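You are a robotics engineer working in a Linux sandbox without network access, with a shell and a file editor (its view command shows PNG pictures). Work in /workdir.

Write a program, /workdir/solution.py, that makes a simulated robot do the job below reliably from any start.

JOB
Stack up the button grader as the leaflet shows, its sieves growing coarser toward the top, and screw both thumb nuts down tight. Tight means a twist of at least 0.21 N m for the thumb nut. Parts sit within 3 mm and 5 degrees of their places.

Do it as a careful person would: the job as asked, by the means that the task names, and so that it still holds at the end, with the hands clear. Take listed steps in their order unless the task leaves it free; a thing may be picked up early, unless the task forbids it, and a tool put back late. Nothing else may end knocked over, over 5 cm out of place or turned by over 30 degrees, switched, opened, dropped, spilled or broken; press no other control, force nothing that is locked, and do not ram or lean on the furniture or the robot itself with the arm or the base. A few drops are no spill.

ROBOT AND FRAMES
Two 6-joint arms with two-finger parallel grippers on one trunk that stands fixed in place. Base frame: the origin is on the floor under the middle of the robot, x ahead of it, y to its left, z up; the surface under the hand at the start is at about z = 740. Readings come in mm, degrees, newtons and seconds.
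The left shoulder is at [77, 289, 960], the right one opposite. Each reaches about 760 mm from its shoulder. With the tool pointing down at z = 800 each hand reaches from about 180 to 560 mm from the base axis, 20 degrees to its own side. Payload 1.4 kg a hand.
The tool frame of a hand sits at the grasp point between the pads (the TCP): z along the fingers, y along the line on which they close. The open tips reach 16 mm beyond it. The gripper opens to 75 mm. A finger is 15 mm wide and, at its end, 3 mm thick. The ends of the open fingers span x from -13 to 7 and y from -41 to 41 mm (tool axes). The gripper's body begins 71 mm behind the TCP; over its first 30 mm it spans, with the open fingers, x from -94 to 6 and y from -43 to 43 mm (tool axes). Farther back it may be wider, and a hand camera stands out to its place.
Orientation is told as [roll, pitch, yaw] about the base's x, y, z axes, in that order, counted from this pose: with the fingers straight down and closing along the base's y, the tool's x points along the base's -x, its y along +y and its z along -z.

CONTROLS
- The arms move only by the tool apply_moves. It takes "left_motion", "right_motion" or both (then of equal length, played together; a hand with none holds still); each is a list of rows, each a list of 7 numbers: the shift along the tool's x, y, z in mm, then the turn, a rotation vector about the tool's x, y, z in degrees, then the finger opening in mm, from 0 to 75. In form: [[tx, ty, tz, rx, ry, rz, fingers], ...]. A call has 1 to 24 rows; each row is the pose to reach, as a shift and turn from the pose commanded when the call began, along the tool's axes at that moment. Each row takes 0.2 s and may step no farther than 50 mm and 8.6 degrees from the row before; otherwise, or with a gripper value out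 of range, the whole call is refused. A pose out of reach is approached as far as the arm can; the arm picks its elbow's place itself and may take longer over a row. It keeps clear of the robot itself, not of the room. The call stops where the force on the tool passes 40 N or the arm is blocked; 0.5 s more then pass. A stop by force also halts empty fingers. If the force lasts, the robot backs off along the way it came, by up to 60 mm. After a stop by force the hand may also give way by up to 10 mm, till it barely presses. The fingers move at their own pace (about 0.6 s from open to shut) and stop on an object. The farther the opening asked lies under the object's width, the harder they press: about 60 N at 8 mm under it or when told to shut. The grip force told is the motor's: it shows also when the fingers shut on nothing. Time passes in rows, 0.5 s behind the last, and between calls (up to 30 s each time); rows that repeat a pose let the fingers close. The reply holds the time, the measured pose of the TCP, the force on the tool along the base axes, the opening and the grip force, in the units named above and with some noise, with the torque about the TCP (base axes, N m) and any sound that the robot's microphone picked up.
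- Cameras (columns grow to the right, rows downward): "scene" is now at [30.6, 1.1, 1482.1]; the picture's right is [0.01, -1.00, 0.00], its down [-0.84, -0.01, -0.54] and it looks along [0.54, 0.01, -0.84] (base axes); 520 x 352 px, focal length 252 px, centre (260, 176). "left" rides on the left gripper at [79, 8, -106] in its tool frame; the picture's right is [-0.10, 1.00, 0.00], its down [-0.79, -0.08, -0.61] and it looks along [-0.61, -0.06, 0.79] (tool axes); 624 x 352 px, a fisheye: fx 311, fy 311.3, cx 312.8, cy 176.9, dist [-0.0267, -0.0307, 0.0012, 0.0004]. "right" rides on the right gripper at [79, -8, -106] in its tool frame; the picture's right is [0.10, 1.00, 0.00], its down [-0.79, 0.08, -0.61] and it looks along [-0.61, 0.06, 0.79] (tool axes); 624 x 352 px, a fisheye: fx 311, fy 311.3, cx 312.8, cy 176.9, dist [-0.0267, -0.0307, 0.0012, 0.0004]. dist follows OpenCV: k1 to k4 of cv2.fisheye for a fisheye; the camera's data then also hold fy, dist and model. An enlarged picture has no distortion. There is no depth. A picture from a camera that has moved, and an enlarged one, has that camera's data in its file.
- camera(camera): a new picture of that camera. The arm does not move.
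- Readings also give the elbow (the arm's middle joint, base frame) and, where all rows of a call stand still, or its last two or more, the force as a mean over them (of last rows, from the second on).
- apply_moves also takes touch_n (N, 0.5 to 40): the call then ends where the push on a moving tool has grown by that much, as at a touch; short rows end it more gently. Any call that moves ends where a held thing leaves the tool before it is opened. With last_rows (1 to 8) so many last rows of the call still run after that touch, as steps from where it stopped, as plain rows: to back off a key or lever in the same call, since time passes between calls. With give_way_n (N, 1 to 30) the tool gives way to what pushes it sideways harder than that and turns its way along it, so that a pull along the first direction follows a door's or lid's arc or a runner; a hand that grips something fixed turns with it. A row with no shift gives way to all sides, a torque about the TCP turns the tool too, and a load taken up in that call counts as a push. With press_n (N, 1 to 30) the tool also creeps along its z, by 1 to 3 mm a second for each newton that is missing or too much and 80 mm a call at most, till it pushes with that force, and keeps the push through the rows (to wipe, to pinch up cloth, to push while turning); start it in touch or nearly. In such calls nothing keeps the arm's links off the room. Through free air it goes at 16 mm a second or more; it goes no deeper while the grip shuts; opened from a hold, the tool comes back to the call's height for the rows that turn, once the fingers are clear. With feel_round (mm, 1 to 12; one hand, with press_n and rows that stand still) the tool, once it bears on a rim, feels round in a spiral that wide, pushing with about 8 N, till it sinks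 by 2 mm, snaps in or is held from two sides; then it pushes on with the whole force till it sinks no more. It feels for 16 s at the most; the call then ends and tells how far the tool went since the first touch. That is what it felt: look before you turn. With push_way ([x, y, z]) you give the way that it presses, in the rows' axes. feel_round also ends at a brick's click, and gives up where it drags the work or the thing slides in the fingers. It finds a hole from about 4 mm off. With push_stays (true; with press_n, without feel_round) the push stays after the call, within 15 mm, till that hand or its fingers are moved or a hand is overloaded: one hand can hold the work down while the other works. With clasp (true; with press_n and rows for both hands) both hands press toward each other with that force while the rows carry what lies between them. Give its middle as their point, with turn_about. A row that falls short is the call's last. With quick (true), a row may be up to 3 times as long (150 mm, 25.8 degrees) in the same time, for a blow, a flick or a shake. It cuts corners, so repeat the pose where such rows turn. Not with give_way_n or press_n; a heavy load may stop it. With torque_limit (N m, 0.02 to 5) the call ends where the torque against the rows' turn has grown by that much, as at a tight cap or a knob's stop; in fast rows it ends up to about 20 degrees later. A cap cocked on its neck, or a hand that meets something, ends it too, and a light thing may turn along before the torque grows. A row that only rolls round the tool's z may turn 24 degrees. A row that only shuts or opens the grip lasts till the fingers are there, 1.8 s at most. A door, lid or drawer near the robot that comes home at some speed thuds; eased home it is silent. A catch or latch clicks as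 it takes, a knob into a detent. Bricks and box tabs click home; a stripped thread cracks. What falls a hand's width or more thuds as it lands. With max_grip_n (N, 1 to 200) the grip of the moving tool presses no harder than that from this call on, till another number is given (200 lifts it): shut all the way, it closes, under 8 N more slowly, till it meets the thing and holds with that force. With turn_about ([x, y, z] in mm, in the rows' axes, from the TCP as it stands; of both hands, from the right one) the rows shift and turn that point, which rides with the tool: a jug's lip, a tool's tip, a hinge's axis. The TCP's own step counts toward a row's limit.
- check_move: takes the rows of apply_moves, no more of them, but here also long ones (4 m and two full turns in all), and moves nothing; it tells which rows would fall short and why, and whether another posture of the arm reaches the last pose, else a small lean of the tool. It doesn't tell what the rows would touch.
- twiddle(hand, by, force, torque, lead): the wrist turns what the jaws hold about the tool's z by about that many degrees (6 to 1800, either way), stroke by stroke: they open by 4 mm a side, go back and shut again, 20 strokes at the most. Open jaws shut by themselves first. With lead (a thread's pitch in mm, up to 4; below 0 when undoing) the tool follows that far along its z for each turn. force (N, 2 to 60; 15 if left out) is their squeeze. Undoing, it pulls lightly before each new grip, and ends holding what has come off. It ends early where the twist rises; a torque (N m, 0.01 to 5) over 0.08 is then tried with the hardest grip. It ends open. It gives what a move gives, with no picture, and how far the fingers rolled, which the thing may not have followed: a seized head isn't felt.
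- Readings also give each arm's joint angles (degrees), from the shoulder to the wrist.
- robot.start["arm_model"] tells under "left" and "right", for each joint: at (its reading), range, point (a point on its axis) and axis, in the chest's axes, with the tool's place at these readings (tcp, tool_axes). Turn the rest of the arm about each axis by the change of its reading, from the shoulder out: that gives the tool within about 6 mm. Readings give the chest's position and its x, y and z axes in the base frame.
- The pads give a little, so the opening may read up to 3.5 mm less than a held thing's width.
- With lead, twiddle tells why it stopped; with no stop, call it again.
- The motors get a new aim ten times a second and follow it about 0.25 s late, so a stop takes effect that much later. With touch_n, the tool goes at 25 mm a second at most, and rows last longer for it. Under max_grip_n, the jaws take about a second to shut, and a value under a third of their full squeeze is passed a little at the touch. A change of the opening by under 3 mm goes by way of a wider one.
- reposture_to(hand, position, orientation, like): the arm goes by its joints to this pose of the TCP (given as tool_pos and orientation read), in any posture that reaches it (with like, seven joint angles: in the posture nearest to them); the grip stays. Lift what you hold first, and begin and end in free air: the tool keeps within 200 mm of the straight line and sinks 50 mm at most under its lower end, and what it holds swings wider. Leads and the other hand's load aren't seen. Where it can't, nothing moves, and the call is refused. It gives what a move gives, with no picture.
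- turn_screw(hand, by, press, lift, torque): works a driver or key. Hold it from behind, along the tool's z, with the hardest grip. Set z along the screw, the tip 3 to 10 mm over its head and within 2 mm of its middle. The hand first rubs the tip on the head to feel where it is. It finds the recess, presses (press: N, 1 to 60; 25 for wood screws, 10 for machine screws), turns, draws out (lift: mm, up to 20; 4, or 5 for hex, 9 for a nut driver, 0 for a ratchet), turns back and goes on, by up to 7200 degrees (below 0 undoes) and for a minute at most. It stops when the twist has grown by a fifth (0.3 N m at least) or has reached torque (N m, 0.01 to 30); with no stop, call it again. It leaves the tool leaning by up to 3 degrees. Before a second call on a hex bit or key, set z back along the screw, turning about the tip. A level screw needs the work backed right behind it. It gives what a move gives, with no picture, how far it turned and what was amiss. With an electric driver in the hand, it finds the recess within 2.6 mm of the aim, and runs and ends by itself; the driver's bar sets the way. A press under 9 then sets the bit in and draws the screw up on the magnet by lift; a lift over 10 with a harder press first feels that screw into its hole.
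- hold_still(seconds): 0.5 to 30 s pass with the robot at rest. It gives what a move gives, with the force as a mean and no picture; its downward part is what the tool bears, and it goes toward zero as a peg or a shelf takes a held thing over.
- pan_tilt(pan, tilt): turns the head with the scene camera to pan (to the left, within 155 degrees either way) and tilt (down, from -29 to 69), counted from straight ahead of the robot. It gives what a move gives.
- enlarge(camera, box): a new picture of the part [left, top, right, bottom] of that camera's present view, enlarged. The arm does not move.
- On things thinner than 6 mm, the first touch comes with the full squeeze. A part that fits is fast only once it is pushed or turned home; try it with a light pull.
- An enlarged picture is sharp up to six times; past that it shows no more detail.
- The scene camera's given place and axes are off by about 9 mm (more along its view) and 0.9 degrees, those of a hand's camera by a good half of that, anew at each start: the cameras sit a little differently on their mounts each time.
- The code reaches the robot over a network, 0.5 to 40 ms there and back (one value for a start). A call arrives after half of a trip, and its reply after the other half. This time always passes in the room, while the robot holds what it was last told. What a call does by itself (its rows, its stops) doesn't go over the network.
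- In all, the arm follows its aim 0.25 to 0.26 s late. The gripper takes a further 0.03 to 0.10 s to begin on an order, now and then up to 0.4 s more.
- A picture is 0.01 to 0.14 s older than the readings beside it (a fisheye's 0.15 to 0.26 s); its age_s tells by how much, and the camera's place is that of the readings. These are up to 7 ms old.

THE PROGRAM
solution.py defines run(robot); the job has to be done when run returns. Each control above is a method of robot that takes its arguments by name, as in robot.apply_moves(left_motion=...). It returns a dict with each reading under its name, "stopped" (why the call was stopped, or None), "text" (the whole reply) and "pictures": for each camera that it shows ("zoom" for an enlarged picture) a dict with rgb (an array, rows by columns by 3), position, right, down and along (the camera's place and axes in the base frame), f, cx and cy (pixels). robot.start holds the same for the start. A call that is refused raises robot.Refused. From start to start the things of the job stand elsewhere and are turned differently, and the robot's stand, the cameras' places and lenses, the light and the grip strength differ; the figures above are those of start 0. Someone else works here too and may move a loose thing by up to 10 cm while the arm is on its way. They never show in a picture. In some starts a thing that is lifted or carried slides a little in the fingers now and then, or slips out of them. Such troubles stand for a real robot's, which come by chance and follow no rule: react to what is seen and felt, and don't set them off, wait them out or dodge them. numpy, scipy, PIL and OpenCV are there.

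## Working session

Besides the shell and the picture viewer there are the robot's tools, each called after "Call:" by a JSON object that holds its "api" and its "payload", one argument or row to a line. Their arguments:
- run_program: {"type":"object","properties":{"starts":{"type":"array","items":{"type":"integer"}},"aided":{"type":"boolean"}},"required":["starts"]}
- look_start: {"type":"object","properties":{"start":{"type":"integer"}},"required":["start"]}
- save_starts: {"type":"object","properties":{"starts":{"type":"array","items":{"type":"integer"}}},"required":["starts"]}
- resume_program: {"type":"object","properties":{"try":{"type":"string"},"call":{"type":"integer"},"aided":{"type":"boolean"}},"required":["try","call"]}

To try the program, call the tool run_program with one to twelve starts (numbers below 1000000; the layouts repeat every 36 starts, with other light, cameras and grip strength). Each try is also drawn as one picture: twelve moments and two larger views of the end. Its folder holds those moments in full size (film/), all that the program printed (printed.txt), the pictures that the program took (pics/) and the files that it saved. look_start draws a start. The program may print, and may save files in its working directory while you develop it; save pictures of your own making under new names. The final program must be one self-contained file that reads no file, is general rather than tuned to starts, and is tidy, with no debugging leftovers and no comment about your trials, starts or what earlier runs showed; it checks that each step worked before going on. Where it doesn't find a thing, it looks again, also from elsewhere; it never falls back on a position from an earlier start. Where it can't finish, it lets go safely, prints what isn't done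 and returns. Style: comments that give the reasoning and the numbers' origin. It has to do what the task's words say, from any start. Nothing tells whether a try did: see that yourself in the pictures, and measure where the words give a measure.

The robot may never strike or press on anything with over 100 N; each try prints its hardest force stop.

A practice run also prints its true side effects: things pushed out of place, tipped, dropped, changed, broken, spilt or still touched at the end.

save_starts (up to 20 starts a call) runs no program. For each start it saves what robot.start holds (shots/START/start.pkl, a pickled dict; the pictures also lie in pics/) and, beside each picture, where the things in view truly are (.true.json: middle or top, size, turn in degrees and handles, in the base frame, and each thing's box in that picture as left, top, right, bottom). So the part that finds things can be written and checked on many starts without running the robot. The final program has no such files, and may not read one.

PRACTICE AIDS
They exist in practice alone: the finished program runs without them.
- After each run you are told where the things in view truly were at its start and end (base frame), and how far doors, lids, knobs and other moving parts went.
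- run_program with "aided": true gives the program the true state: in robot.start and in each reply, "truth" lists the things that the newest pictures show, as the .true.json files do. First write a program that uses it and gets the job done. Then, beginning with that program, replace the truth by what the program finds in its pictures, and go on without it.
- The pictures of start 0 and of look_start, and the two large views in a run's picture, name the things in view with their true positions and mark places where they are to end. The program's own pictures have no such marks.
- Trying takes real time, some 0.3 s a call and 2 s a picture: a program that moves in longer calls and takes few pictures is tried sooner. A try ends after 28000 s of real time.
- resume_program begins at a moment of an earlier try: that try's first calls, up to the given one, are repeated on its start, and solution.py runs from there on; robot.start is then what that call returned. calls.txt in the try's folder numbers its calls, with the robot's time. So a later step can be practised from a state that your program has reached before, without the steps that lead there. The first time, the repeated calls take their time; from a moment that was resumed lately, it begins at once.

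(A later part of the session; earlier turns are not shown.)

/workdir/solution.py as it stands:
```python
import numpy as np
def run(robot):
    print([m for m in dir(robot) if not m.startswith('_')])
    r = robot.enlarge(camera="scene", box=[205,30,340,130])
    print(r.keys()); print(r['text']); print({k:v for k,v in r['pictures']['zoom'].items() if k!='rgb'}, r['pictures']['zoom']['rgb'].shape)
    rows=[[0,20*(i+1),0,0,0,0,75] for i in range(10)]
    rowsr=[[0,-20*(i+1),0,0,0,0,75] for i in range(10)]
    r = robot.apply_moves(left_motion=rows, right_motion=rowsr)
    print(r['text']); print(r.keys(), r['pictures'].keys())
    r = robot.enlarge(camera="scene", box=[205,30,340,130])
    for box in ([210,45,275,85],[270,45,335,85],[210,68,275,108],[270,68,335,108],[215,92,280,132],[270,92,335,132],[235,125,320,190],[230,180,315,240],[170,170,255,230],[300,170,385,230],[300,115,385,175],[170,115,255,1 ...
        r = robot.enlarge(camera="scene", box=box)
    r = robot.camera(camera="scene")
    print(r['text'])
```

View /workdir/runs/002_start0/film.png

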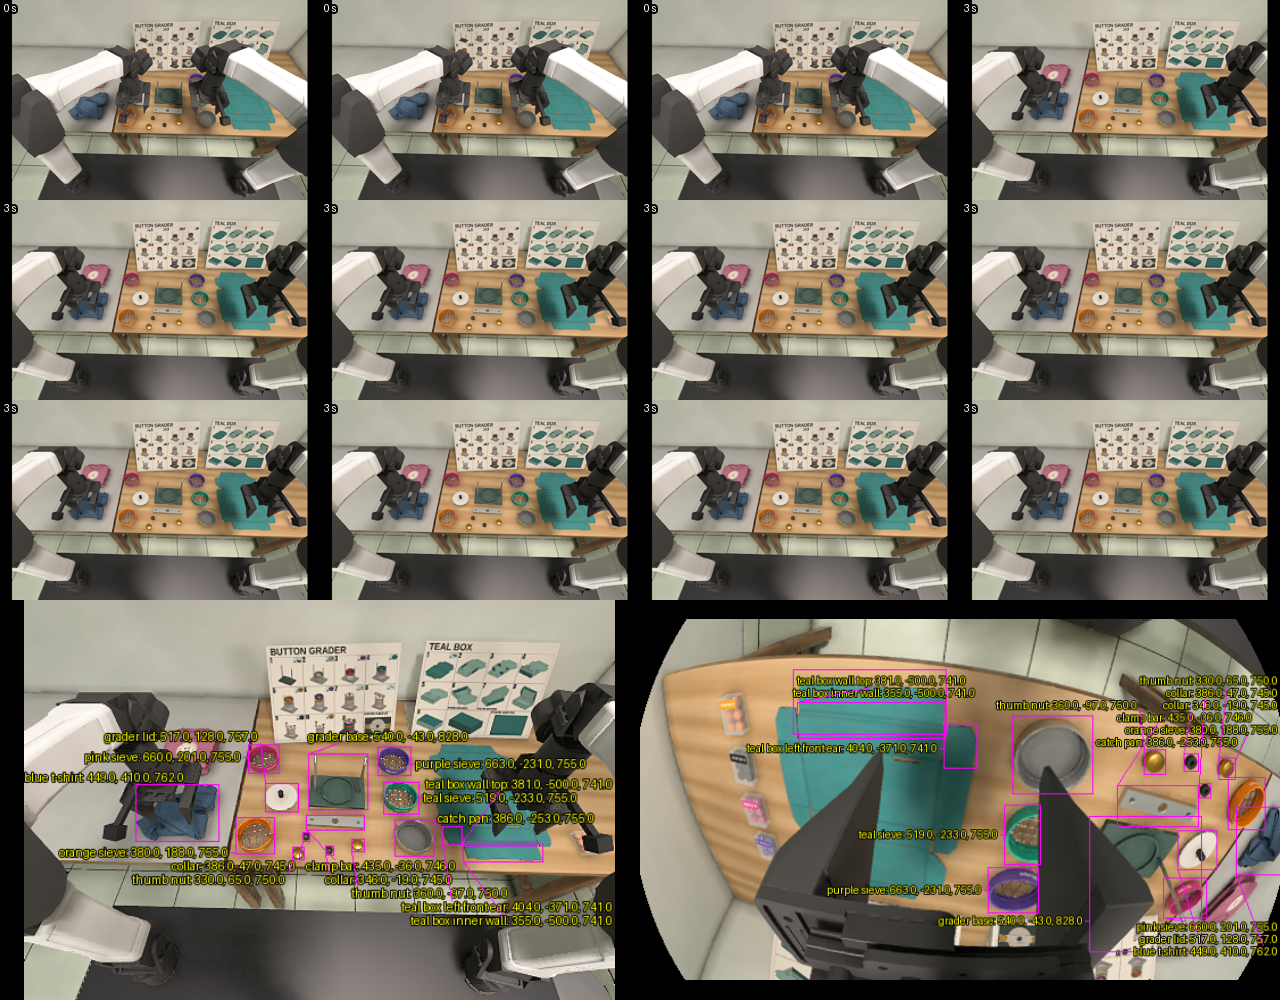

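```bash
mkdir -p /workdir/dev && cd /workdir/dev && cat > kin0.py <<'EOF'
import pickle, numpy as np
from scipy.spatial.transform import Rotation as Rot
np.set_printoptions(precision=2,suppress=True,linewidth=160)
def fk_all(m,q):
    R=np.eye(3);t=np.zeros(3);pts=[];axs=[]
    for a,p,q0,qq in zip(m['axis'],m['point'],m['at'],q):
        a=np.array(a);p=np.array(p)
        pts.append(R@p+t);axs.append(R@a)
        if np.linalg.norm(a)<.5: continue
        r=Rot.from_rotvec(a/np.linalg.norm(a)*np.radians(qq-q0)).as_matrix()
        t=R@(p-r@p)+t;R=R@r
    return R@np.array(m['tcp'])+t,R@np.array(m['tool_axes']).T,np.array(pts),np.array(axs)
for s in (0,1,13):
    st=pickle.load(open(f'../shots/{s}/start.pkl','rb'))
    for h in ('left','right'):
        m=st['arm_model'][h]
        p,R,pts,axs=fk_all(m,[0,0,0,90,90,90,0])
        print(s,h,p,R.ravel());print(np.hstack([pts,axs*100]))
EOF
python3 kin0.py | head -40
```

```text
0 left [281.06 299.99  83.71] [-1.  0.  0.  0.  1.  0. -0.  0. -1.]
[[  60.    300.    -40.9     0.      0.   -100.  ]
 [  80.03  300.     -0.     -0.    100.      0.  ]
 [  80.03  300.     -0.      0.      0.      0.  ]
 [  79.99  299.94  263.95   -0.    100.     -0.  ]
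 [ 325.01  299.95  324.01   -0.    100.     -0.  ]
 [ 364.47  300.03  250.01  100.      0.      0.01]
 [ 325.01  299.98  214.7    -0.02   -0.01  100.  ]]
0 right [ 281.02 -300.     83.67] [-1. -0. -0.  0.  1. -0.  0. -0. -1.]
[[  60.   -300.    -40.9     0.      0.    100.  ]
 [  80.04 -300.      0.     -0.    100.      0.  ]
 [  80.04 -300.      0.      0.      0.      0.  ]
 [  80.02 -299.94  264.02   -0.    100.     -0.  ]
 [ 324.97 -299.96  324.01   -0.    100.     -0.  ]
 [ 364.56 -299.95  250.   -100.     -0.01    0.01]
 [ 324.98 -299.95  214.7    -0.01   -0.   -100.  ]]
1 left [280.97 299.99  83.72] [-1. -0.  0. -0.  1. -0. -0. -0. -1.]
[[  60.    300.    -40.9     0.      0.   -100.  ]
 [  80.02  299.96   -0.     -0.01  100.      0.  ]
 [  80.02  299.96    0.      0.      0.      0.  ]
 [  79.96  299.92  264.03   -0.01  100.      0.  ]
 [ 324.94  299.98  324.04   -0.01  100.      0.  ]
 [ 364.48  299.99  250.04  100.      0.01    0.01]
 [ 324.95  300.04  214.72   -0.02    0.    100.  ]]
1 right [ 281.02 -300.     83.71] [-1.  0. -0.  0.  1.  0.  0.  0. -1.]
[[  60.   -300.    -40.9     0.      0.    100.  ]
 [  80.01 -299.96   -0.      0.01  100.      0.  ]
 [  80.01 -299.96   -0.      0.      0.      0.  ]
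 [  80.   -299.95  263.95    0.01  100.      0.  ]
 [ 325.05 -300.03  324.      0.01  100.     -0.  ]
 [ 364.51 -300.05  249.99 -100.      0.01   -0.  ]
 [ 324.96 -300.06  214.67   -0.      0.   -100.  ]]
13 left [281.04 300.03  83.69] [-1.  0. -0. -0.  1. -0.  0. -0. -1.]
[[  60.    300.    -40.9     0.      0.   -100.  ]
 [  80.    299.99    0.     -0.01  100.      0.  ]
 [  80.    299.99    0.      0.      0.      0.  ]
 [  80.01  300.01  264.03   -0.01  100.      0.  ]
 [ 324.98  299.98  324.03   -0.01  100.     -0.  ]
 [ 364.47  299.97  250.05  100.      0.01   -0.01]
 [ 324.98  300.01  214.72    0.01    0.    100.  ]]
```

```bash
cd /workdir/dev && cat > lib0.py <<'EOF'
import math, pickle, os
import numpy as np
import cv2
from scipy.spatial.transform import Rotation as Rot
np.set_printoptions(precision=2,suppress=True,linewidth=160)
DOWN=np.diag([-1.,1.,-1.])
def rpy(r,p,y): return Rot.from_euler('xyz',[r,p,y],degrees=True).as_matrix()@DOWN
def to_rpy(R): return Rot.from_matrix(R@DOWN).as_euler('xyz',degrees=True)
def rv(R): return Rot.from_matrix(R).as_rotvec(degrees=True)
def rm(v): return Rot.from_rotvec(v,degrees=True).as_matrix()
LOG=[]
class Bot:
    def __init__(s,robot):
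        s.r=robot; s.last=dict(robot.start); s.n=0
        s.cmd={h:s.pose(h) for h in('left','right')}
        s.w={h:s.last[h+'_width'] for h in('left','right')}
        s.w={h:min(75,v) for h,v in s.w.items()}
    def pose(s,h): return np.array(s.last[h+'_tool_pos']),rpy(*s.last[h+'_orientation'])
    def call(s,name,**k):
        r=getattr(s.r,name)(**k); s.n+=1
        for a,b in r.items():
            if a!='pictures': s.last[a]=b
        return r
    def rows(s,h,p,R,w,step=30,astep=6):
        p0,R0=s.cmd[h]
        d=R0.T@(np.array(p)-p0); a=rv(R0.T@R)
        n=max(1,int(math.ceil(max(np.linalg.norm(d)/step,np.linalg.norm(a)/astep))))
        return [list(d*(i+1)/n)+list(a*(i+1)/n)+[w] for i in range(n)]
    def go(s,h,p=None,R=None,w=None,step=30,astep=6,hold=0,**k):
        if p is None: p=s.cmd[h][0]
        if R is None: R=s.cmd[h][1]
        if w is not None: s.w[h]=w
        while True:
            rows=s.rows(h,p,R,s.w[h],step,astep)
            done=len(rows)+hold<=24
            rows=(rows+[rows[-1]]*hold) if done else rows[:min(24,len(rows)-1)]
            r=s.call('apply_moves',**{h+'_motion':[[float(x) for x in a] for a in rows]},**k)
            p0,R0=s.cmd[h]; s.cmd[h]=(p0+R0@np.array(rows[-1][:3]),R0@rm(rows[-1][3:6]))
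            if r['stopped']:
                print('STOP',r['stopped']); s.cmd[h]=s.pose(h); return r
            if done: return r
    def show(s,h,tag=''):
        p,R=s.pose(h); c,C=s.cmd[h]
        print(f"[{s.n}] {tag} {h} p={p} rpy={to_rpy(R)} err={p-c} {rv(R@C.T)} F={s.last[h+'_wrist_force']} M={s.last[h+'_moment']} w={s.last[h+'_width']} g={s.last[h+'_grip_force']} q={s.last[h+'_joint angles']}")
    def keep(s,r,tag):
        k=list(r['pictures'])[0]; pic=dict(r['pictures'][k]); 
        LOG.append(dict(tag=tag,n=s.n,pic=pic,truth=r.get('truth'),read={a:b for a,b in s.last.items() if a not in('pictures','text','truth','arm_model')}))
        return pic
    def cam(s,c,tag=''): return s.keep(s.call('camera',camera=c),c+':'+tag)
    def zoom(s,c,box,tag=''): return s.keep(s.call('enlarge',camera=c,box=[float(b) for b in box]),c+':z:'+tag)
    def zoomat(s,c,u,v,k,tag=''):
        W=520 if c=='scene' else 624; H=352
        return s.zoom(c,[u-W/k/2,v-H/k/2,u+W/k/2,v+H/k/2],tag)
def project(pic,P):
    X=(np.atleast_2d(P)-pic['position'])@np.array([pic['right'],pic['down'],pic['along']]).T
    if pic.get('model')=='fisheye':
        r=np.hypot(X[:,0],X[:,1])+1e-9; th=np.arctan2(r,X[:,2]); k=pic['dist']
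        td=th*(1+k[0]*th**2+k[1]*th**4+k[2]*th**6+k[3]*th**8)
        return np.c_[pic['cx']+pic['f']*td*X[:,0]/r,pic['cy']+pic['fy']*td*X[:,1]/r]
    return np.c_[pic['cx']+pic['f']*X[:,0]/X[:,2],pic['cy']+pic.get('fy',pic['f'])*X[:,1]/X[:,2]]
def dump(): pickle.dump(LOG,open('log.pkl','wb'))
def truth(robot,name):
    return [t for t in robot.start['truth'] if t['name']==name]
EOF
cat > e1.py <<'EOF'
def run(robot):
    print(os.getcwd(), os.path.exists('/workdir/dev/lib0.py'))
    b=Bot(robot)
    try:
        b.go('left',[300,330,980]); b.show('left')
        T={}
        for t in robot.start['truth']: T.setdefault(t['name'],[]).append(np.array(t['centre']))
        print(T)
        h='right'
        # views of the near parts
        for p,o in (([330,-253,850],(0,0,0)),([330,-253,810],(0,0,0)),([350,-60,800],(0,0,0)),([350,-60,800],(0,0,45)),([350,-60,800],(0,0,90)),([350,-60,800],(0,20,0)),([380,-40,850],(0,-20,0)),([430,-43,900],(0,-10,0)),([430,-43,940],(0,-30,0)),([480,-233,830],(0,0,0)),([480,-233,830],(0,-30,0))):
            r=b.go(h,p,rpy(*o)); b.show(h)
            pic=b.cam(h,'v')
        print(r['text'])
        z=b.zoomat(h,312,176,2,'mid'); print({k:v for k,v in z.items() if k!='rgb'},z['rgb'].shape)
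        z=b.zoom(h,[200,100,300,200],'sq'); print({k:v for k,v in z.items() if k!='rgb'},z['rgb'].shape)
        z=b.zoom(h,[0,0,624,352],'all'); print({k:v for k,v in z.items() if k!='rgb'},z['rgb'].shape)
        b.go(h,[300,-300,980],rpy(0,0,0))
        for w in (75,40,20,0):
            b.go(h,w=w); b.show(h); b.cam(h,'w'); b.zoomat(h,312,176,2,'w')
        # the left hand seen from the side by the right
        b.go('left',[330,60,950],rpy(0,0,0),w=30)
        b.go('right',[330,-200,950],rpy(30,0,90),w=75); b.show('right')
        b.cam('right','other'); b.cam('scene')
        b.go('right',[330,-200,950],rpy(0,-40,90),w=75); b.show('right')
        b.cam('right','other'); b.cam('scene')
    finally: dump()
EOF
cat lib0.py e1.py > ../solution.py
```

```text
(no output)
```

Call:
{"api": "run_program", "payload": {
  "starts": [0],
  "aided": true
}}

```text
start 0: the program ran to its end; ended at 38 s after 46 calls; force stops 0; side effects: none; picture: runs/003_start0/film.png
truly, at the start (base frame, mm): grader base middle [540.0, -43.0, 828.0], turned -92.0 degrees; catch pan middle [386.0, -253.0, 755.0], turned -108.0 degrees; pink sieve middle [660.0, 201.0, 755.0], turned -167.0 degrees; teal sieve middle [519.0, -233.0, 755.0], turned -93.0 degrees; orange sieve middle [380.0, 188.0, 755.0], turned -74.0 degrees; purple sieve middle [663.0, -231.0, 755.0], turned -104.0 degrees; grader lid middle [517.0, 128.0, 757.0], turned -101.0 degrees; clamp bar middle [435.0, -36.0, 746.0], turned -92.0 degrees; collar middle [346.0, -19.0, 745.0], turned -69.0 degrees; collar middle [386.0, 47.0, 745.0], turned -117.0 degrees; thumb nut middle [330.0, 65.0, 750.0], turned -8.0 degrees; thumb nut middle [360.0, -97.0, 750.0], turned 29.0 degrees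; teal box left front ear middle [404.0, -371.0, 741.0], turned to -0.0 degrees (shut 90.0, open 0.0); teal box left side middle [493.0, -371.0, 741.0], turned to 0.0 degrees (shut 90.0, open 0.0); blue t-shirt middle [449.0, 410.0, 762.0], its own corners (two of the hem, then the upper outer ends) [[423.0, 426.0, 741.0], [466.0, 378.0, 776.0], [463.0, 330.0, 773.0], [413.0, 511.0, 746.0]], the middle of its top edge [552.0, 348.0, 744.0], 25% lying open; teal box inner wall middle [355.0, -500.0, 741.0], turned to -0.0 degrees (shut 90.0, open 0.0)
truly, at the end (base frame, mm): grader base middle [540.0, -43.0, 828.0], turned -92.0 degrees; catch pan middle [386.0, -253.0, 755.0], turned -108.0 degrees; pink sieve middle [660.0, 201.0, 755.0], turned -167.0 degrees; teal sieve middle [519.0, -233.0, 755.0], turned -93.0 degrees; orange sieve middle [380.0, 188.0, 755.0], turned -74.0 degrees; purple sieve middle [663.0, -231.0, 755.0], turned -104.0 degrees; grader lid middle [517.0, 128.0, 757.0], turned -101.0 degrees; clamp bar middle [435.0, -36.0, 746.0], turned -92.0 degrees; collar middle [346.0, -19.0, 745.0], turned -69.0 degrees; collar middle [386.0, 47.0, 745.0], turned -117.0 degrees; thumb nut middle [330.0, 65.0, 750.0], turned -8.0 degrees; thumb nut middle [360.0, -97.0, 750.0], turned 29.0 degrees; teal box left front ear middle [404.0, -371.0, 741.0], turned to -0.0 degrees (shut 90.0, open 0.0); teal box left side middle [493.0, -371.0, 741.0], turned to 0.0 degrees (shut 90.0, open 0.0); teal box inner wall middle [355.0, -500.0, 741.0], turned to -0.0 degrees (shut 90.0, open 0.0); teal box wall top middle [381.0, -500.0, 741.0], turned to -0.0 degrees (shut 90.0, open 0.0)
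truly, parts that move: teal box left front ear turns from 90 (shut) to 0 (open) degrees: -0 at the start, -0 to -0 on the way, -0 at the end; teal box left side turns from 90 (shut) to 0 (open) degrees: 0 at the start, 0 to 0 on the way, 0 at the end; teal box inner wall turns from 90 (shut) to 0 (open) degrees: -0 at the start, -0 to -0 on the way, -0 at the end; teal box wall top turns from 90 (shut) to 0 (open) degrees: -0 at the start, -0 to -0 on the way, -0 at the end; teal box left back ear turns from 90 (shut) to 0 (open) degrees: 0 at the start, 0 to 0 on the way, 0 at the end; teal box left lid wing turns from 90 (shut) to 0 (open) degrees: 0 at the start, 0 to 0 on the way, 0 at the end
[0.05, -0.01, 0.05]
left_width: 74.8
left_grip_force: 0.0
left_joint angles: [-5.7, 3.0, 0.0, 102.2, 74.2, 90.8, -5.7]
left_elbow: [92.8, 303.9, 1221.3]
right_tool_pos: [478.7, -233.0, 825.1]
right_orientation: [0.1, -28.6, 0.2]
right_wrist_force: [5.6, 0.9, -2.1]
right_moment: [0.03, 0.12, 0.03]
right_width: 75.0
right_grip_force: 0.0
right_joint angles: [10.0, 26.5, 0.0, 110.6, 14.5, 94.6, 8.6]
right_elbow: [194.7, -275.0, 1194.8]
right joints allow a turn about the tool's z of: [110.0, -130.0]
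chest position: [0.0, 0.0, 960.0]
chest axes: [[1.0, 0.0, 0.0], [0.0, 1.0, 0.0], [0.0, 0.0, 1.0]]
head pan, tilt: [0.8, 57.2]
{'position': array([ 358.6, -241. ,  880.5]), 'right': array([-0.09,  0.99, -0.05]), 'down': array([0.4 , 0.08, 0.91]), 'along': array([ 0.91,  0.07, -0.4 ]), 'f': 542.3, 'cx': 313.8, 'cy': 313.8, 'age_s': 0.204} (624, 624, 3)
{'position': array([ 358.6, -241. ,  880.5]), 'right': array([-0.09,  0.99, -0.05]), 'down': array([0.4 , 0.08, 0.91]), 'along': array([ 0.91,  0.07, -0.4 ]), 'f': 1784.8, 'cx': 697.8, 'cy': 479.5, 'age_s': 0.221} (624, 624, 3)
{'position': array([ 358.5, -241. ,  880.5]), 'right': array([-0.09,  0.99, -0.05]), 'down': array([0.4 , 0.08, 0.91]), 'along': array([ 0.91,  0.07, -0.4 ]), 'f': 145.5, 'cx': 311.8, 'cy': 311.8, 'age_s': 0.214} (624, 624, 3)
[28]  right p=[ 300.8 -300.9  974.9] rpy=[-0.7  0.7 -0.1] err=[ 0.8 -0.9 -5.1] [-0.7  0.7 -0.1] F=[0.1, 0.9, -1.8] M=[-0.06, 0.0, -0.04] w=75.0 g=0.0 q=[0.2, 3.3, 0.0, 102.4, 74.9, 90.7, 0.3]
[31]  right p=[ 301.3 -301.2  976.1] rpy=[-0.7  0.5 -0.1] err=[ 1.3 -1.2 -3.9] [-0.7  0.5 -0.1] F=[-0.5, 0.4, -1.2] M=[-0.03, -0.08, -0.03] w=40.0 g=0.0 q=[0.1, 3.3, 0.0, 102.2, 75.0, 90.7, 0.3]
[34]  right p=[ 301.5 -301.2  976.1] rpy=[-0.7  0.5 -0.1] err=[ 1.5 -1.2 -3.9] [-0.7  0.5 -0.1] F=[-0.1, 0.0, -0.9] M=[-0.04, -0.04, 0.01] w=19.9 g=0.0 q=[0.1, 3.3, 0.0, 102.1, 75.0, 90.7, 0.3]
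[37]  right p=[ 301.5 -301.1  976.2] rpy=[-0.7  0.5 -0.1] err=[ 1.5 -1.1 -3.8] [-0.7  0.5 -0.1] F=[0.6, -0.2, -1.3] M=[-0.04, -0.01, 0.01] w=0.0 g=45.9 q=[0.1, 3.3, 0.0, 102.1, 75.0, 90.7, 0.3]
[41]  right p=[ 317.3 -240.   959.8] rpy=[17.9  5.6 55.6] err=[-12.7 -40.    9.8] [ -9.03 -10.04 -33.65] F=[-4.5, -2.0, -1.5] M=[-0.03, -0.02, -0.07] w=75.2 g=0.2 q=[13.5, 20.4, 0.0, 88.7, 87.1, 80.4, -42.6]
[44]  right p=[ 317.9 -238.3  958.9] rpy=[-12.8 -33.   64.1] err=[-12.1 -38.3   8.9] [ -9.22  -8.59 -33.42] F=[2.3, 1.1, 1.4] M=[-0.08, 0.1, -0.04] w=75.2 g=0.1 q=[8.9, -23.4, 0.0, 131.6, 41.1, 71.9, -46.5]
```

```bash
cd /workdir; head -30 runs/003_start0/printed.txt | cut -c1-260; ls runs/003_start0; python3 -c "
import pickle,cv2,numpy as np
L=pickle.load(open('runs/003_start0/log.pkl','rb'))
for i,l in enumerate(L): print(i,l['tag'],l['n'],l['pic']['rgb'].shape)
ims=[l['pic']['rgb'][...,::-1] for l in L[:11]]+[L[14]['pic']['rgb'][...,::-1]]
cv2.imwrite('pics/a.png',np.vstack([np.hstack(ims[3*r:3*r+3]) for r in range(4)]))
"
```

```text
/workdir/runs/003_start0 True
[1]  left p=[303.3 330.5 976.4] rpy=[ 0.9 -0.5 -0.1] err=[ 3.3  0.5 -3.6] [0.6  0.2  0.21] F=[1.0, -0.7, -0.6] M=[0.07, -0.03, 0.07] w=74.8 g=0.0 q=[-5.5, 3.1, 0.0, 102.1, 74.2, 90.9, -5.6]
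{'grader base': [array([540., -43., 828.])], 'catch pan': [array([ 386., -253.,  755.])], 'pink sieve': [array([660., 201., 755.])], 'teal sieve': [array([ 519., -233.,  755.])], 'orange sieve': [array([380., 188., 755.])], 'purple sieve': [array([ 663., -231.
[2]  right p=[ 330.7 -253.9  855.7] rpy=[-0.4 -0.7 -0.3] err=[ 0.7 -0.9  5.7] [-0.4 -0.7 -0.3] F=[-2.4, -0.7, 2.8] M=[-0.07, 0.06, -0.06] w=75.0 g=0.1 q=[8.6, 15.9, 0.0, 115.6, 47.9, 90.5, 8.9]
[4]  right p=[ 331.7 -253.7  814.7] rpy=[-0.5 -0.6 -0.1] err=[ 1.7 -0.7  4.7] [-0.5 -0.6 -0.1] F=[-1.7, 0.1, 1.8] M=[-0.09, 0.07, -0.02] w=75.0 g=0.1 q=[8.6, 21.1, 0.0, 119.4, 39.0, 90.6, 8.7]
[6]  right p=[351.7 -60.8 803.3] rpy=[ 0.4 -0.8  0.4] err=[ 1.7 -0.8  3.3] [ 0.4 -0.8  0.4] F=[-4.6, -2.5, -0.1] M=[0.03, -0.08, 0.09] w=75.0 g=0.0 q=[35.6, 39.3, 0.0, 92.9, 46.9, 90.1, 35.2]
[8]  right p=[351.6 -60.7 802.9] rpy=[-0.2 -0.7 44.3] err=[ 1.6 -0.7  2.9] [ 0.35 -0.64 -0.7 ] F=[-1.5, -2.0, 0.4] M=[0.01, -0.03, -0.04] w=75.0 g=0.0 q=[40.0, 41.1, 0.0, 89.8, 48.3, 90.1, -4.3]
[10]  right p=[348.8 -62.4 796.1] rpy=[ 0.6  0.7 89.4] err=[-1.2 -2.4 -3.9] [-0.7  0.6 -0.6] F=[3.0, 3.5, -1.6] M=[-0.08, 0.05, -0.03] w=75.0 g=0.1 q=[44.2, 39.9, 0.0, 93.9, 47.1, 90.1, -45.1]
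[12]  right p=[353.8 -58.  803.1] rpy=[ 0.2 18.7  0.8] err=[3.8 2.  3.1] [ 0.2  -1.3   0.73] F=[1.4, 1.8, 0.3] M=[0.03, -0.03, 0.06] w=75.0 g=0.0 q=[32.0, 57.0, 0.0, 66.6, 72.4, 80.3, 29.8]
[14]  right p=[379.7 -40.9 845.4] rpy=[ -0.5 -18.7   0.4] err=[-0.3 -0.9 -4.6] [-0.48  1.3   0.23] F=[5.2, 5.0, -0.4] M=[0.0, 0.13, 0.07] w=75.0 g=0.0 q=[40.2, 30.2, 0.0, 96.7, 38.8, 102.3, 38.4]
[16]  right p=[430.2 -42.8 902.9] rpy=[  0.2 -10.9  -0.3] err=[0.2 0.2 2.9] [ 0.19 -0.9  -0.26] F=[-7.7, -4.6, -1.9] M=[-0.04, -0.1, -0.03] w=75.0 g=0.1 q=[33.9, 41.9, 0.0, 63.9, 65.0, 96.0, 33.7]
[18]  right p=[429.4 -43.4 934.3] rpy=[ -0.3 -28.8   0.2] err=[-0.6 -0.4 -5.7] [-0.26  1.2   0.05] F=[0.1, -0.5, -0.9] M=[0.07, 0.03, 0.0] w=75.0 g=0.1 q=[38.1, 26.2, 0.0, 83.7, 46.8, 107.4, 34.3]
[20]  right p=[ 482.3 -233.8  833.4] rpy=[-0.5 -0.8 -0.2] err=[ 2.3 -0.8  3.4] [-0.5 -0.8 -0.2] F=[-10.8, -1.7, 0.9] M=[-0.07, -0.12, 0.01] w=75.0 g=0.1 q=[8.3, 49.9, 0.0, 66.7, 62.7, 90.6, 8.5]
[22]  right p=[ 478.7 -233.   825.1] rpy=[  0.1 -28.6   0.2] err=[-1.3  0.  -4.9] [0.08 1.4  0.25] F=[5.6, 0.9, -2.1] M=[0.03, 0.12, 0.03] w=75.0 g=0.0 q=[10.0, 26.5, 0.0, 110.6, 14.5, 94.6, 8.6]
t: 23.3
left_tool_pos: [302.8, 331.0, 976.7]
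left_orientation: [0.9, -0.5, -0.1]
left_wrist_force: [2.0, -0.2, -1.7]
left_moment: [0.05, -0.01, 0.05]
left_width: 74.8
left_grip_force: 0.0
left_joint angles: [-5.7, 3.0, 0.0, 102.2, 74.2, 90.8, -5.7]
left_elbow: [92.8, 303.9, 1221.3]
right_tool_pos: [478.7, -233.0, 825.1]
right_orientation: [0.1, -28.6, 0.2]
right_wrist_force: [5.6, 0.9, -2.1]
right_moment: [0.03, 0.12, 0.03]
right_width: 75.0
right_grip_force: 0.0
right_joint angles: [10.0, 26.5, 0.0, 110.6, 14.5, 94.6, 8.6]
calls.txt
film
film.png
log.pkl
pics
printed.txt
solution.py
0 right:v 3 (352, 624, 3)
1 right:v 5 (352, 624, 3)
2 right:v 7 (352, 624, 3)
3 right:v 9 (352, 624, 3)
4 right:v 11 (352, 624, 3)
5 right:v 13 (352, 624, 3)
6 right:v 15 (352, 624, 3)
7 right:v 17 (352, 624, 3)
8 right:v 19 (352, 624, 3)
9 right:v 21 (352, 624, 3)
10 right:v 23 (352, 624, 3)
11 right:z:mid 24 (624, 624, 3)
12 right:z:sq 25 (624, 624, 3)
13 right:z:all 26 (624, 624, 3)
14 right:w 29 (352, 624, 3)
15 right:z:w 30 (624, 624, 3)
16 right:w 32 (352, 624, 3)
17 right:z:w 33 (624, 624, 3)
18 right:w 35 (352, 624, 3)
19 right:z:w 36 (624, 624, 3)
20 right:w 38 (352, 624, 3)
21 right:z:w 39 (624, 624, 3)
22 right:other 42 (352, 624, 3)
23 scene: 43 (352, 520, 3)
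24 right:other 45 (352, 624, 3)
25 scene: 46 (352, 520, 3)
```

View /workdir/pics/a.png

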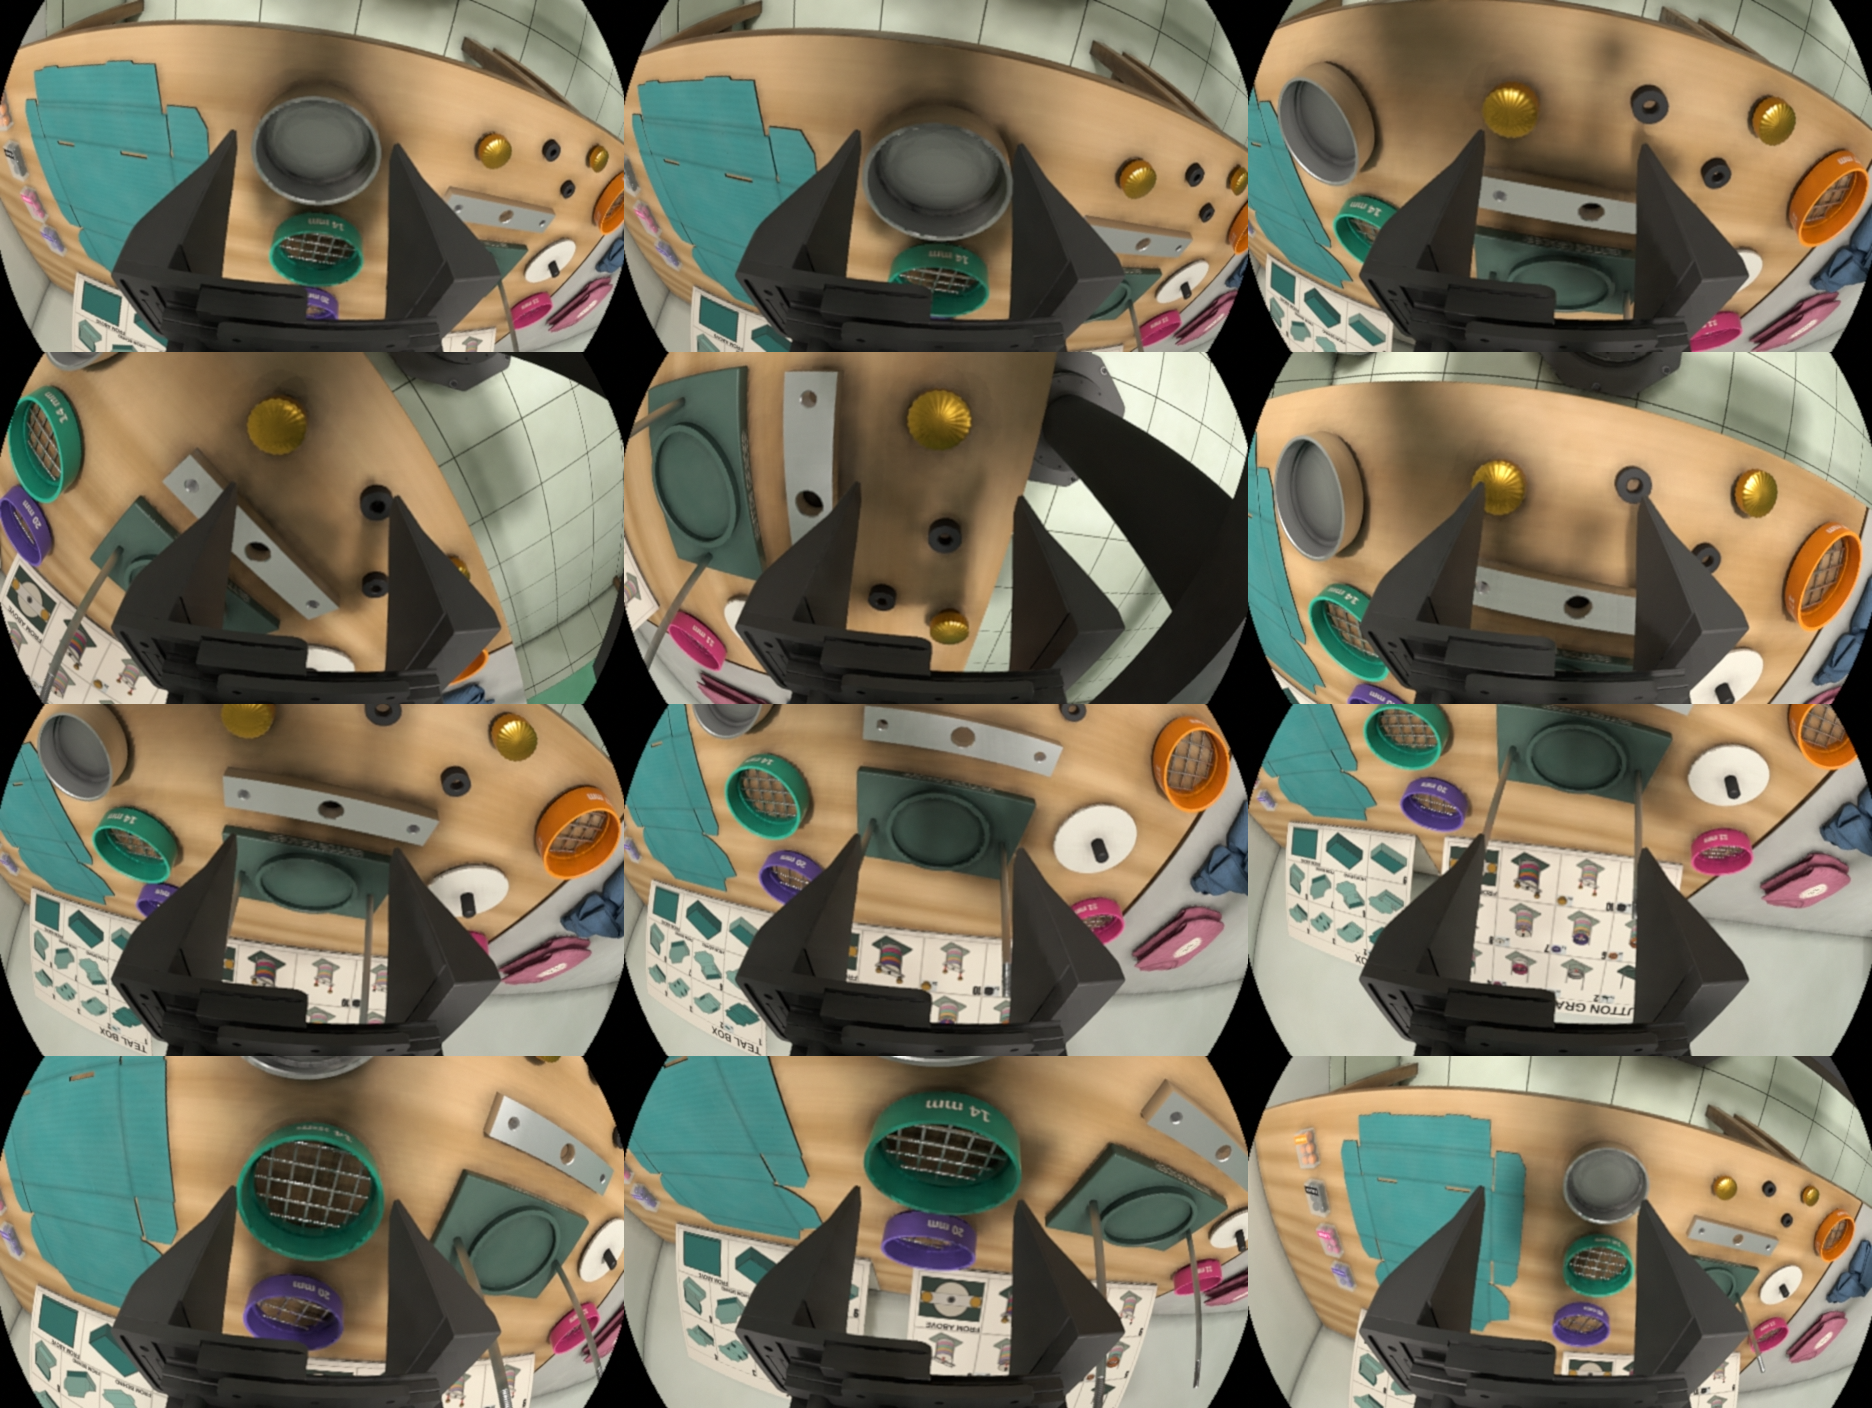

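```bash
cd /workdir; python3 -c "
import pickle,cv2,numpy as np
L=pickle.load(open('runs/003_start0/log.pkl','rb'))
ims=[L[i]['pic']['rgb'][...,::-1] for i in (11,12,15,17,19,21)]
cv2.imwrite('pics/a.png',np.vstack([np.hstack(ims[3*r:3*r+3]) for r in range(2)]))
ims=[L[i]['pic']['rgb'][...,::-1] for i in (22,23,24,25)]
cv2.imwrite('pics/b.png',np.vstack([np.hstack(ims[2*r:2*r+2]) for r in range(2)]))
"
```

```text
(no output)
```

View /workdir/pics/a.png

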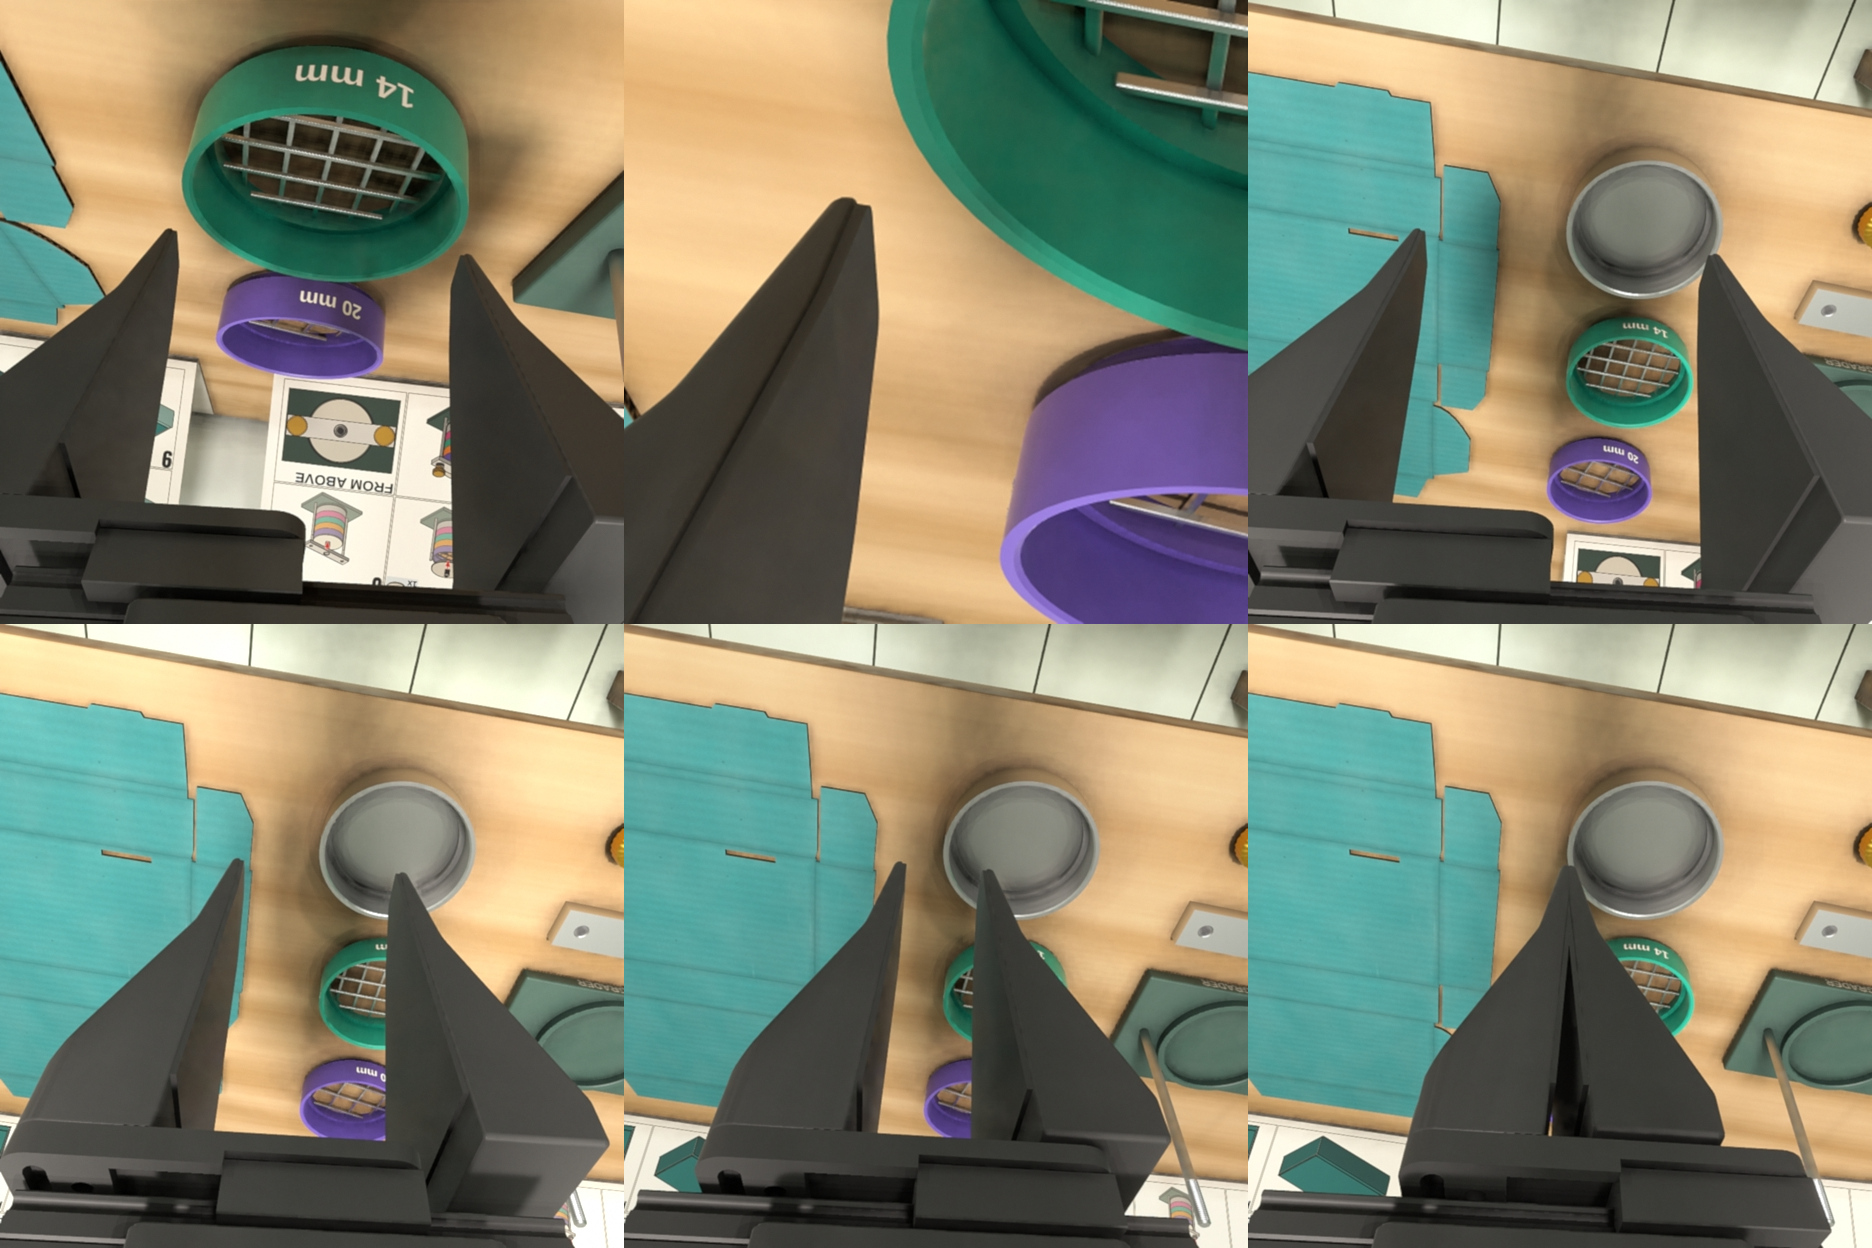

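View /workdir/pics/b.png

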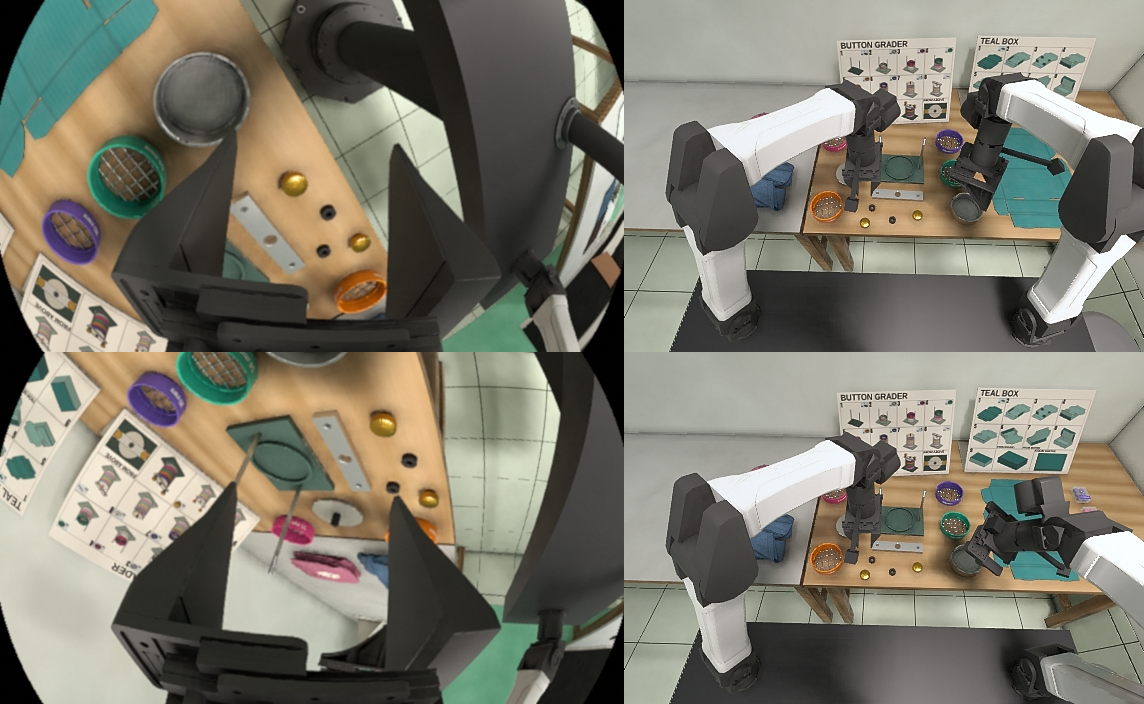

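```bash
cd /workdir/dev && cat >> lib0.py <<'EOF'
FISH=dict(f=311.,fy=311.3,cx=312.8,cy=176.9,dist=[-0.0267,-0.0307,0.0012,0.0004],model='fisheye')
def handcam(b,h):
    p,R=b.pose(h); s=1 if h=='left' else -1
    d=dict(FISH); d['position']=p+R@np.array([79,8*s,-106.]); d['right']=R@np.array([-.1*s,.995,0]); d['down']=R@np.array([-.79,-.08*s,-.61]); d['along']=R@np.array([-.61,-.06*s,.79])
    return d
def zoom_on(b,c,P,rad,tag=''):
    cam=b.scene if c=='scene' else handcam(b,c)
    u,v=project(cam,np.array(P,float))[0]; r=cam['f']*rad/np.linalg.norm(np.array(P)-cam['position'])
    W=520 if c=='scene' else 624
    return b.zoom(c,[max(0,u-r),max(0,v-r),min(W,u+r),min(352,v+r)],tag)
def view_from(b,h,P,dist,o,up=15):
    # camera looks at P, which sits `up` degrees above the picture's middle
    R=rpy(*o); a=math.radians(37.6-up); s=1 if h=='left' else -1
    ray=R@np.array([-math.sin(a),-.04*s,math.cos(a)])
    p=np.array(P)-dist*ray-R@np.array([79,8*s,-106.])
    return p,R
EOF
cat > e2.py <<'EOF'
def run(robot):
    b=Bot(robot); b.scene=robot.start['pictures']['scene']
    try:
        b.go('left',[280,350,980]); b.go('right',[280,-350,980])
        T={}
        for t in robot.start['truth']: T.setdefault(t['name'],[]).append(np.array(t['centre']))
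        for n in ('grader base','catch pan','pink sieve','teal sieve','orange sieve','purple sieve','grader lid','clamp bar','collar','thumb nut'):
            for P in T[n]: zoom_on(b,'scene',P,{'grader base':120,'clamp bar':80}.get(n,55),n)
        h='right'
        def vs(h,n,k,dist,o,rad,up=15,dz=0):
            P=T[n][k]+[0,0,dz]
            p,R=view_from(b,h,P,dist,o,up); b.go(h,p,R,hold=2); b.show(h,n); zoom_on(b,h,P,rad,n)
        b.go(h,[330,-253,900])
        vs(h,'catch pan',0,220,(0,20,0),70,25)
        vs(h,'catch pan',0,200,(0,0,0),70,22)
        vs(h,'catch pan',0,200,(0,-30,0),70,22)
        vs(h,'teal sieve',0,220,(0,0,0),70,25)
        vs(h,'teal sieve',0,220,(0,-25,0),70,22)
        vs(h,'purple sieve',0,330,(0,-45,0),65,15)
        b.go(h,[300,-150,880],rpy(0,0,0))
        vs(h,'thumb nut',1,170,(0,0,0),25)
        vs(h,'thumb nut',1,170,(0,20,0),25,20)
        vs(h,'collar',0,170,(0,0,0),20)
        vs(h,'collar',0,170,(0,20,30),20,20)
        vs(h,'clamp bar',0,220,(0,0,0),95,22)
        vs(h,'clamp bar',0,220,(0,-20,0),95,22)
        vs(h,'grader base',0,330,(0,-20,0),130,15,-60)
        vs(h,'grader base',0,380,(0,-30,0),140,10,-10)
        for y in (25,-111): zoom_on(b,h,[540,y,900],30,'rodtop')
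        vs(h,'grader base',0,300,(0,-10,20),120,25,-70)
        b.go(h,[300,-150,900],rpy(0,-30,30))
        vs(h,'thumb nut',0,260,(0,-45,70),25,10)
        zoom_on(b,h,T['collar'][1],20,'collar')
        zoom_on(b,h,T['grader lid'][0],65,'grader lid')
        zoom_on(b,h,T['orange sieve'][0],65,'orange sieve')
        b.go(h,[300,-200,980],rpy(0,0,0)); b.go(h,[280,-350,980])
        h='left'
        b.go(h,[330,200,900])
        vs(h,'grader lid',0,220,(0,-10,0),70,22)
        vs(h,'grader lid',0,220,(0,-35,0),70,20)
        vs(h,'orange sieve',0,220,(0,20,0),70,25)
        vs(h,'orange sieve',0,200,(0,-20,0),70,22)
        vs(h,'pink sieve',0,300,(0,-40,0),70,15)
    finally: dump()
EOF
cat lib0.py e2.py > ../solution.py
```

```text
(no output)
```

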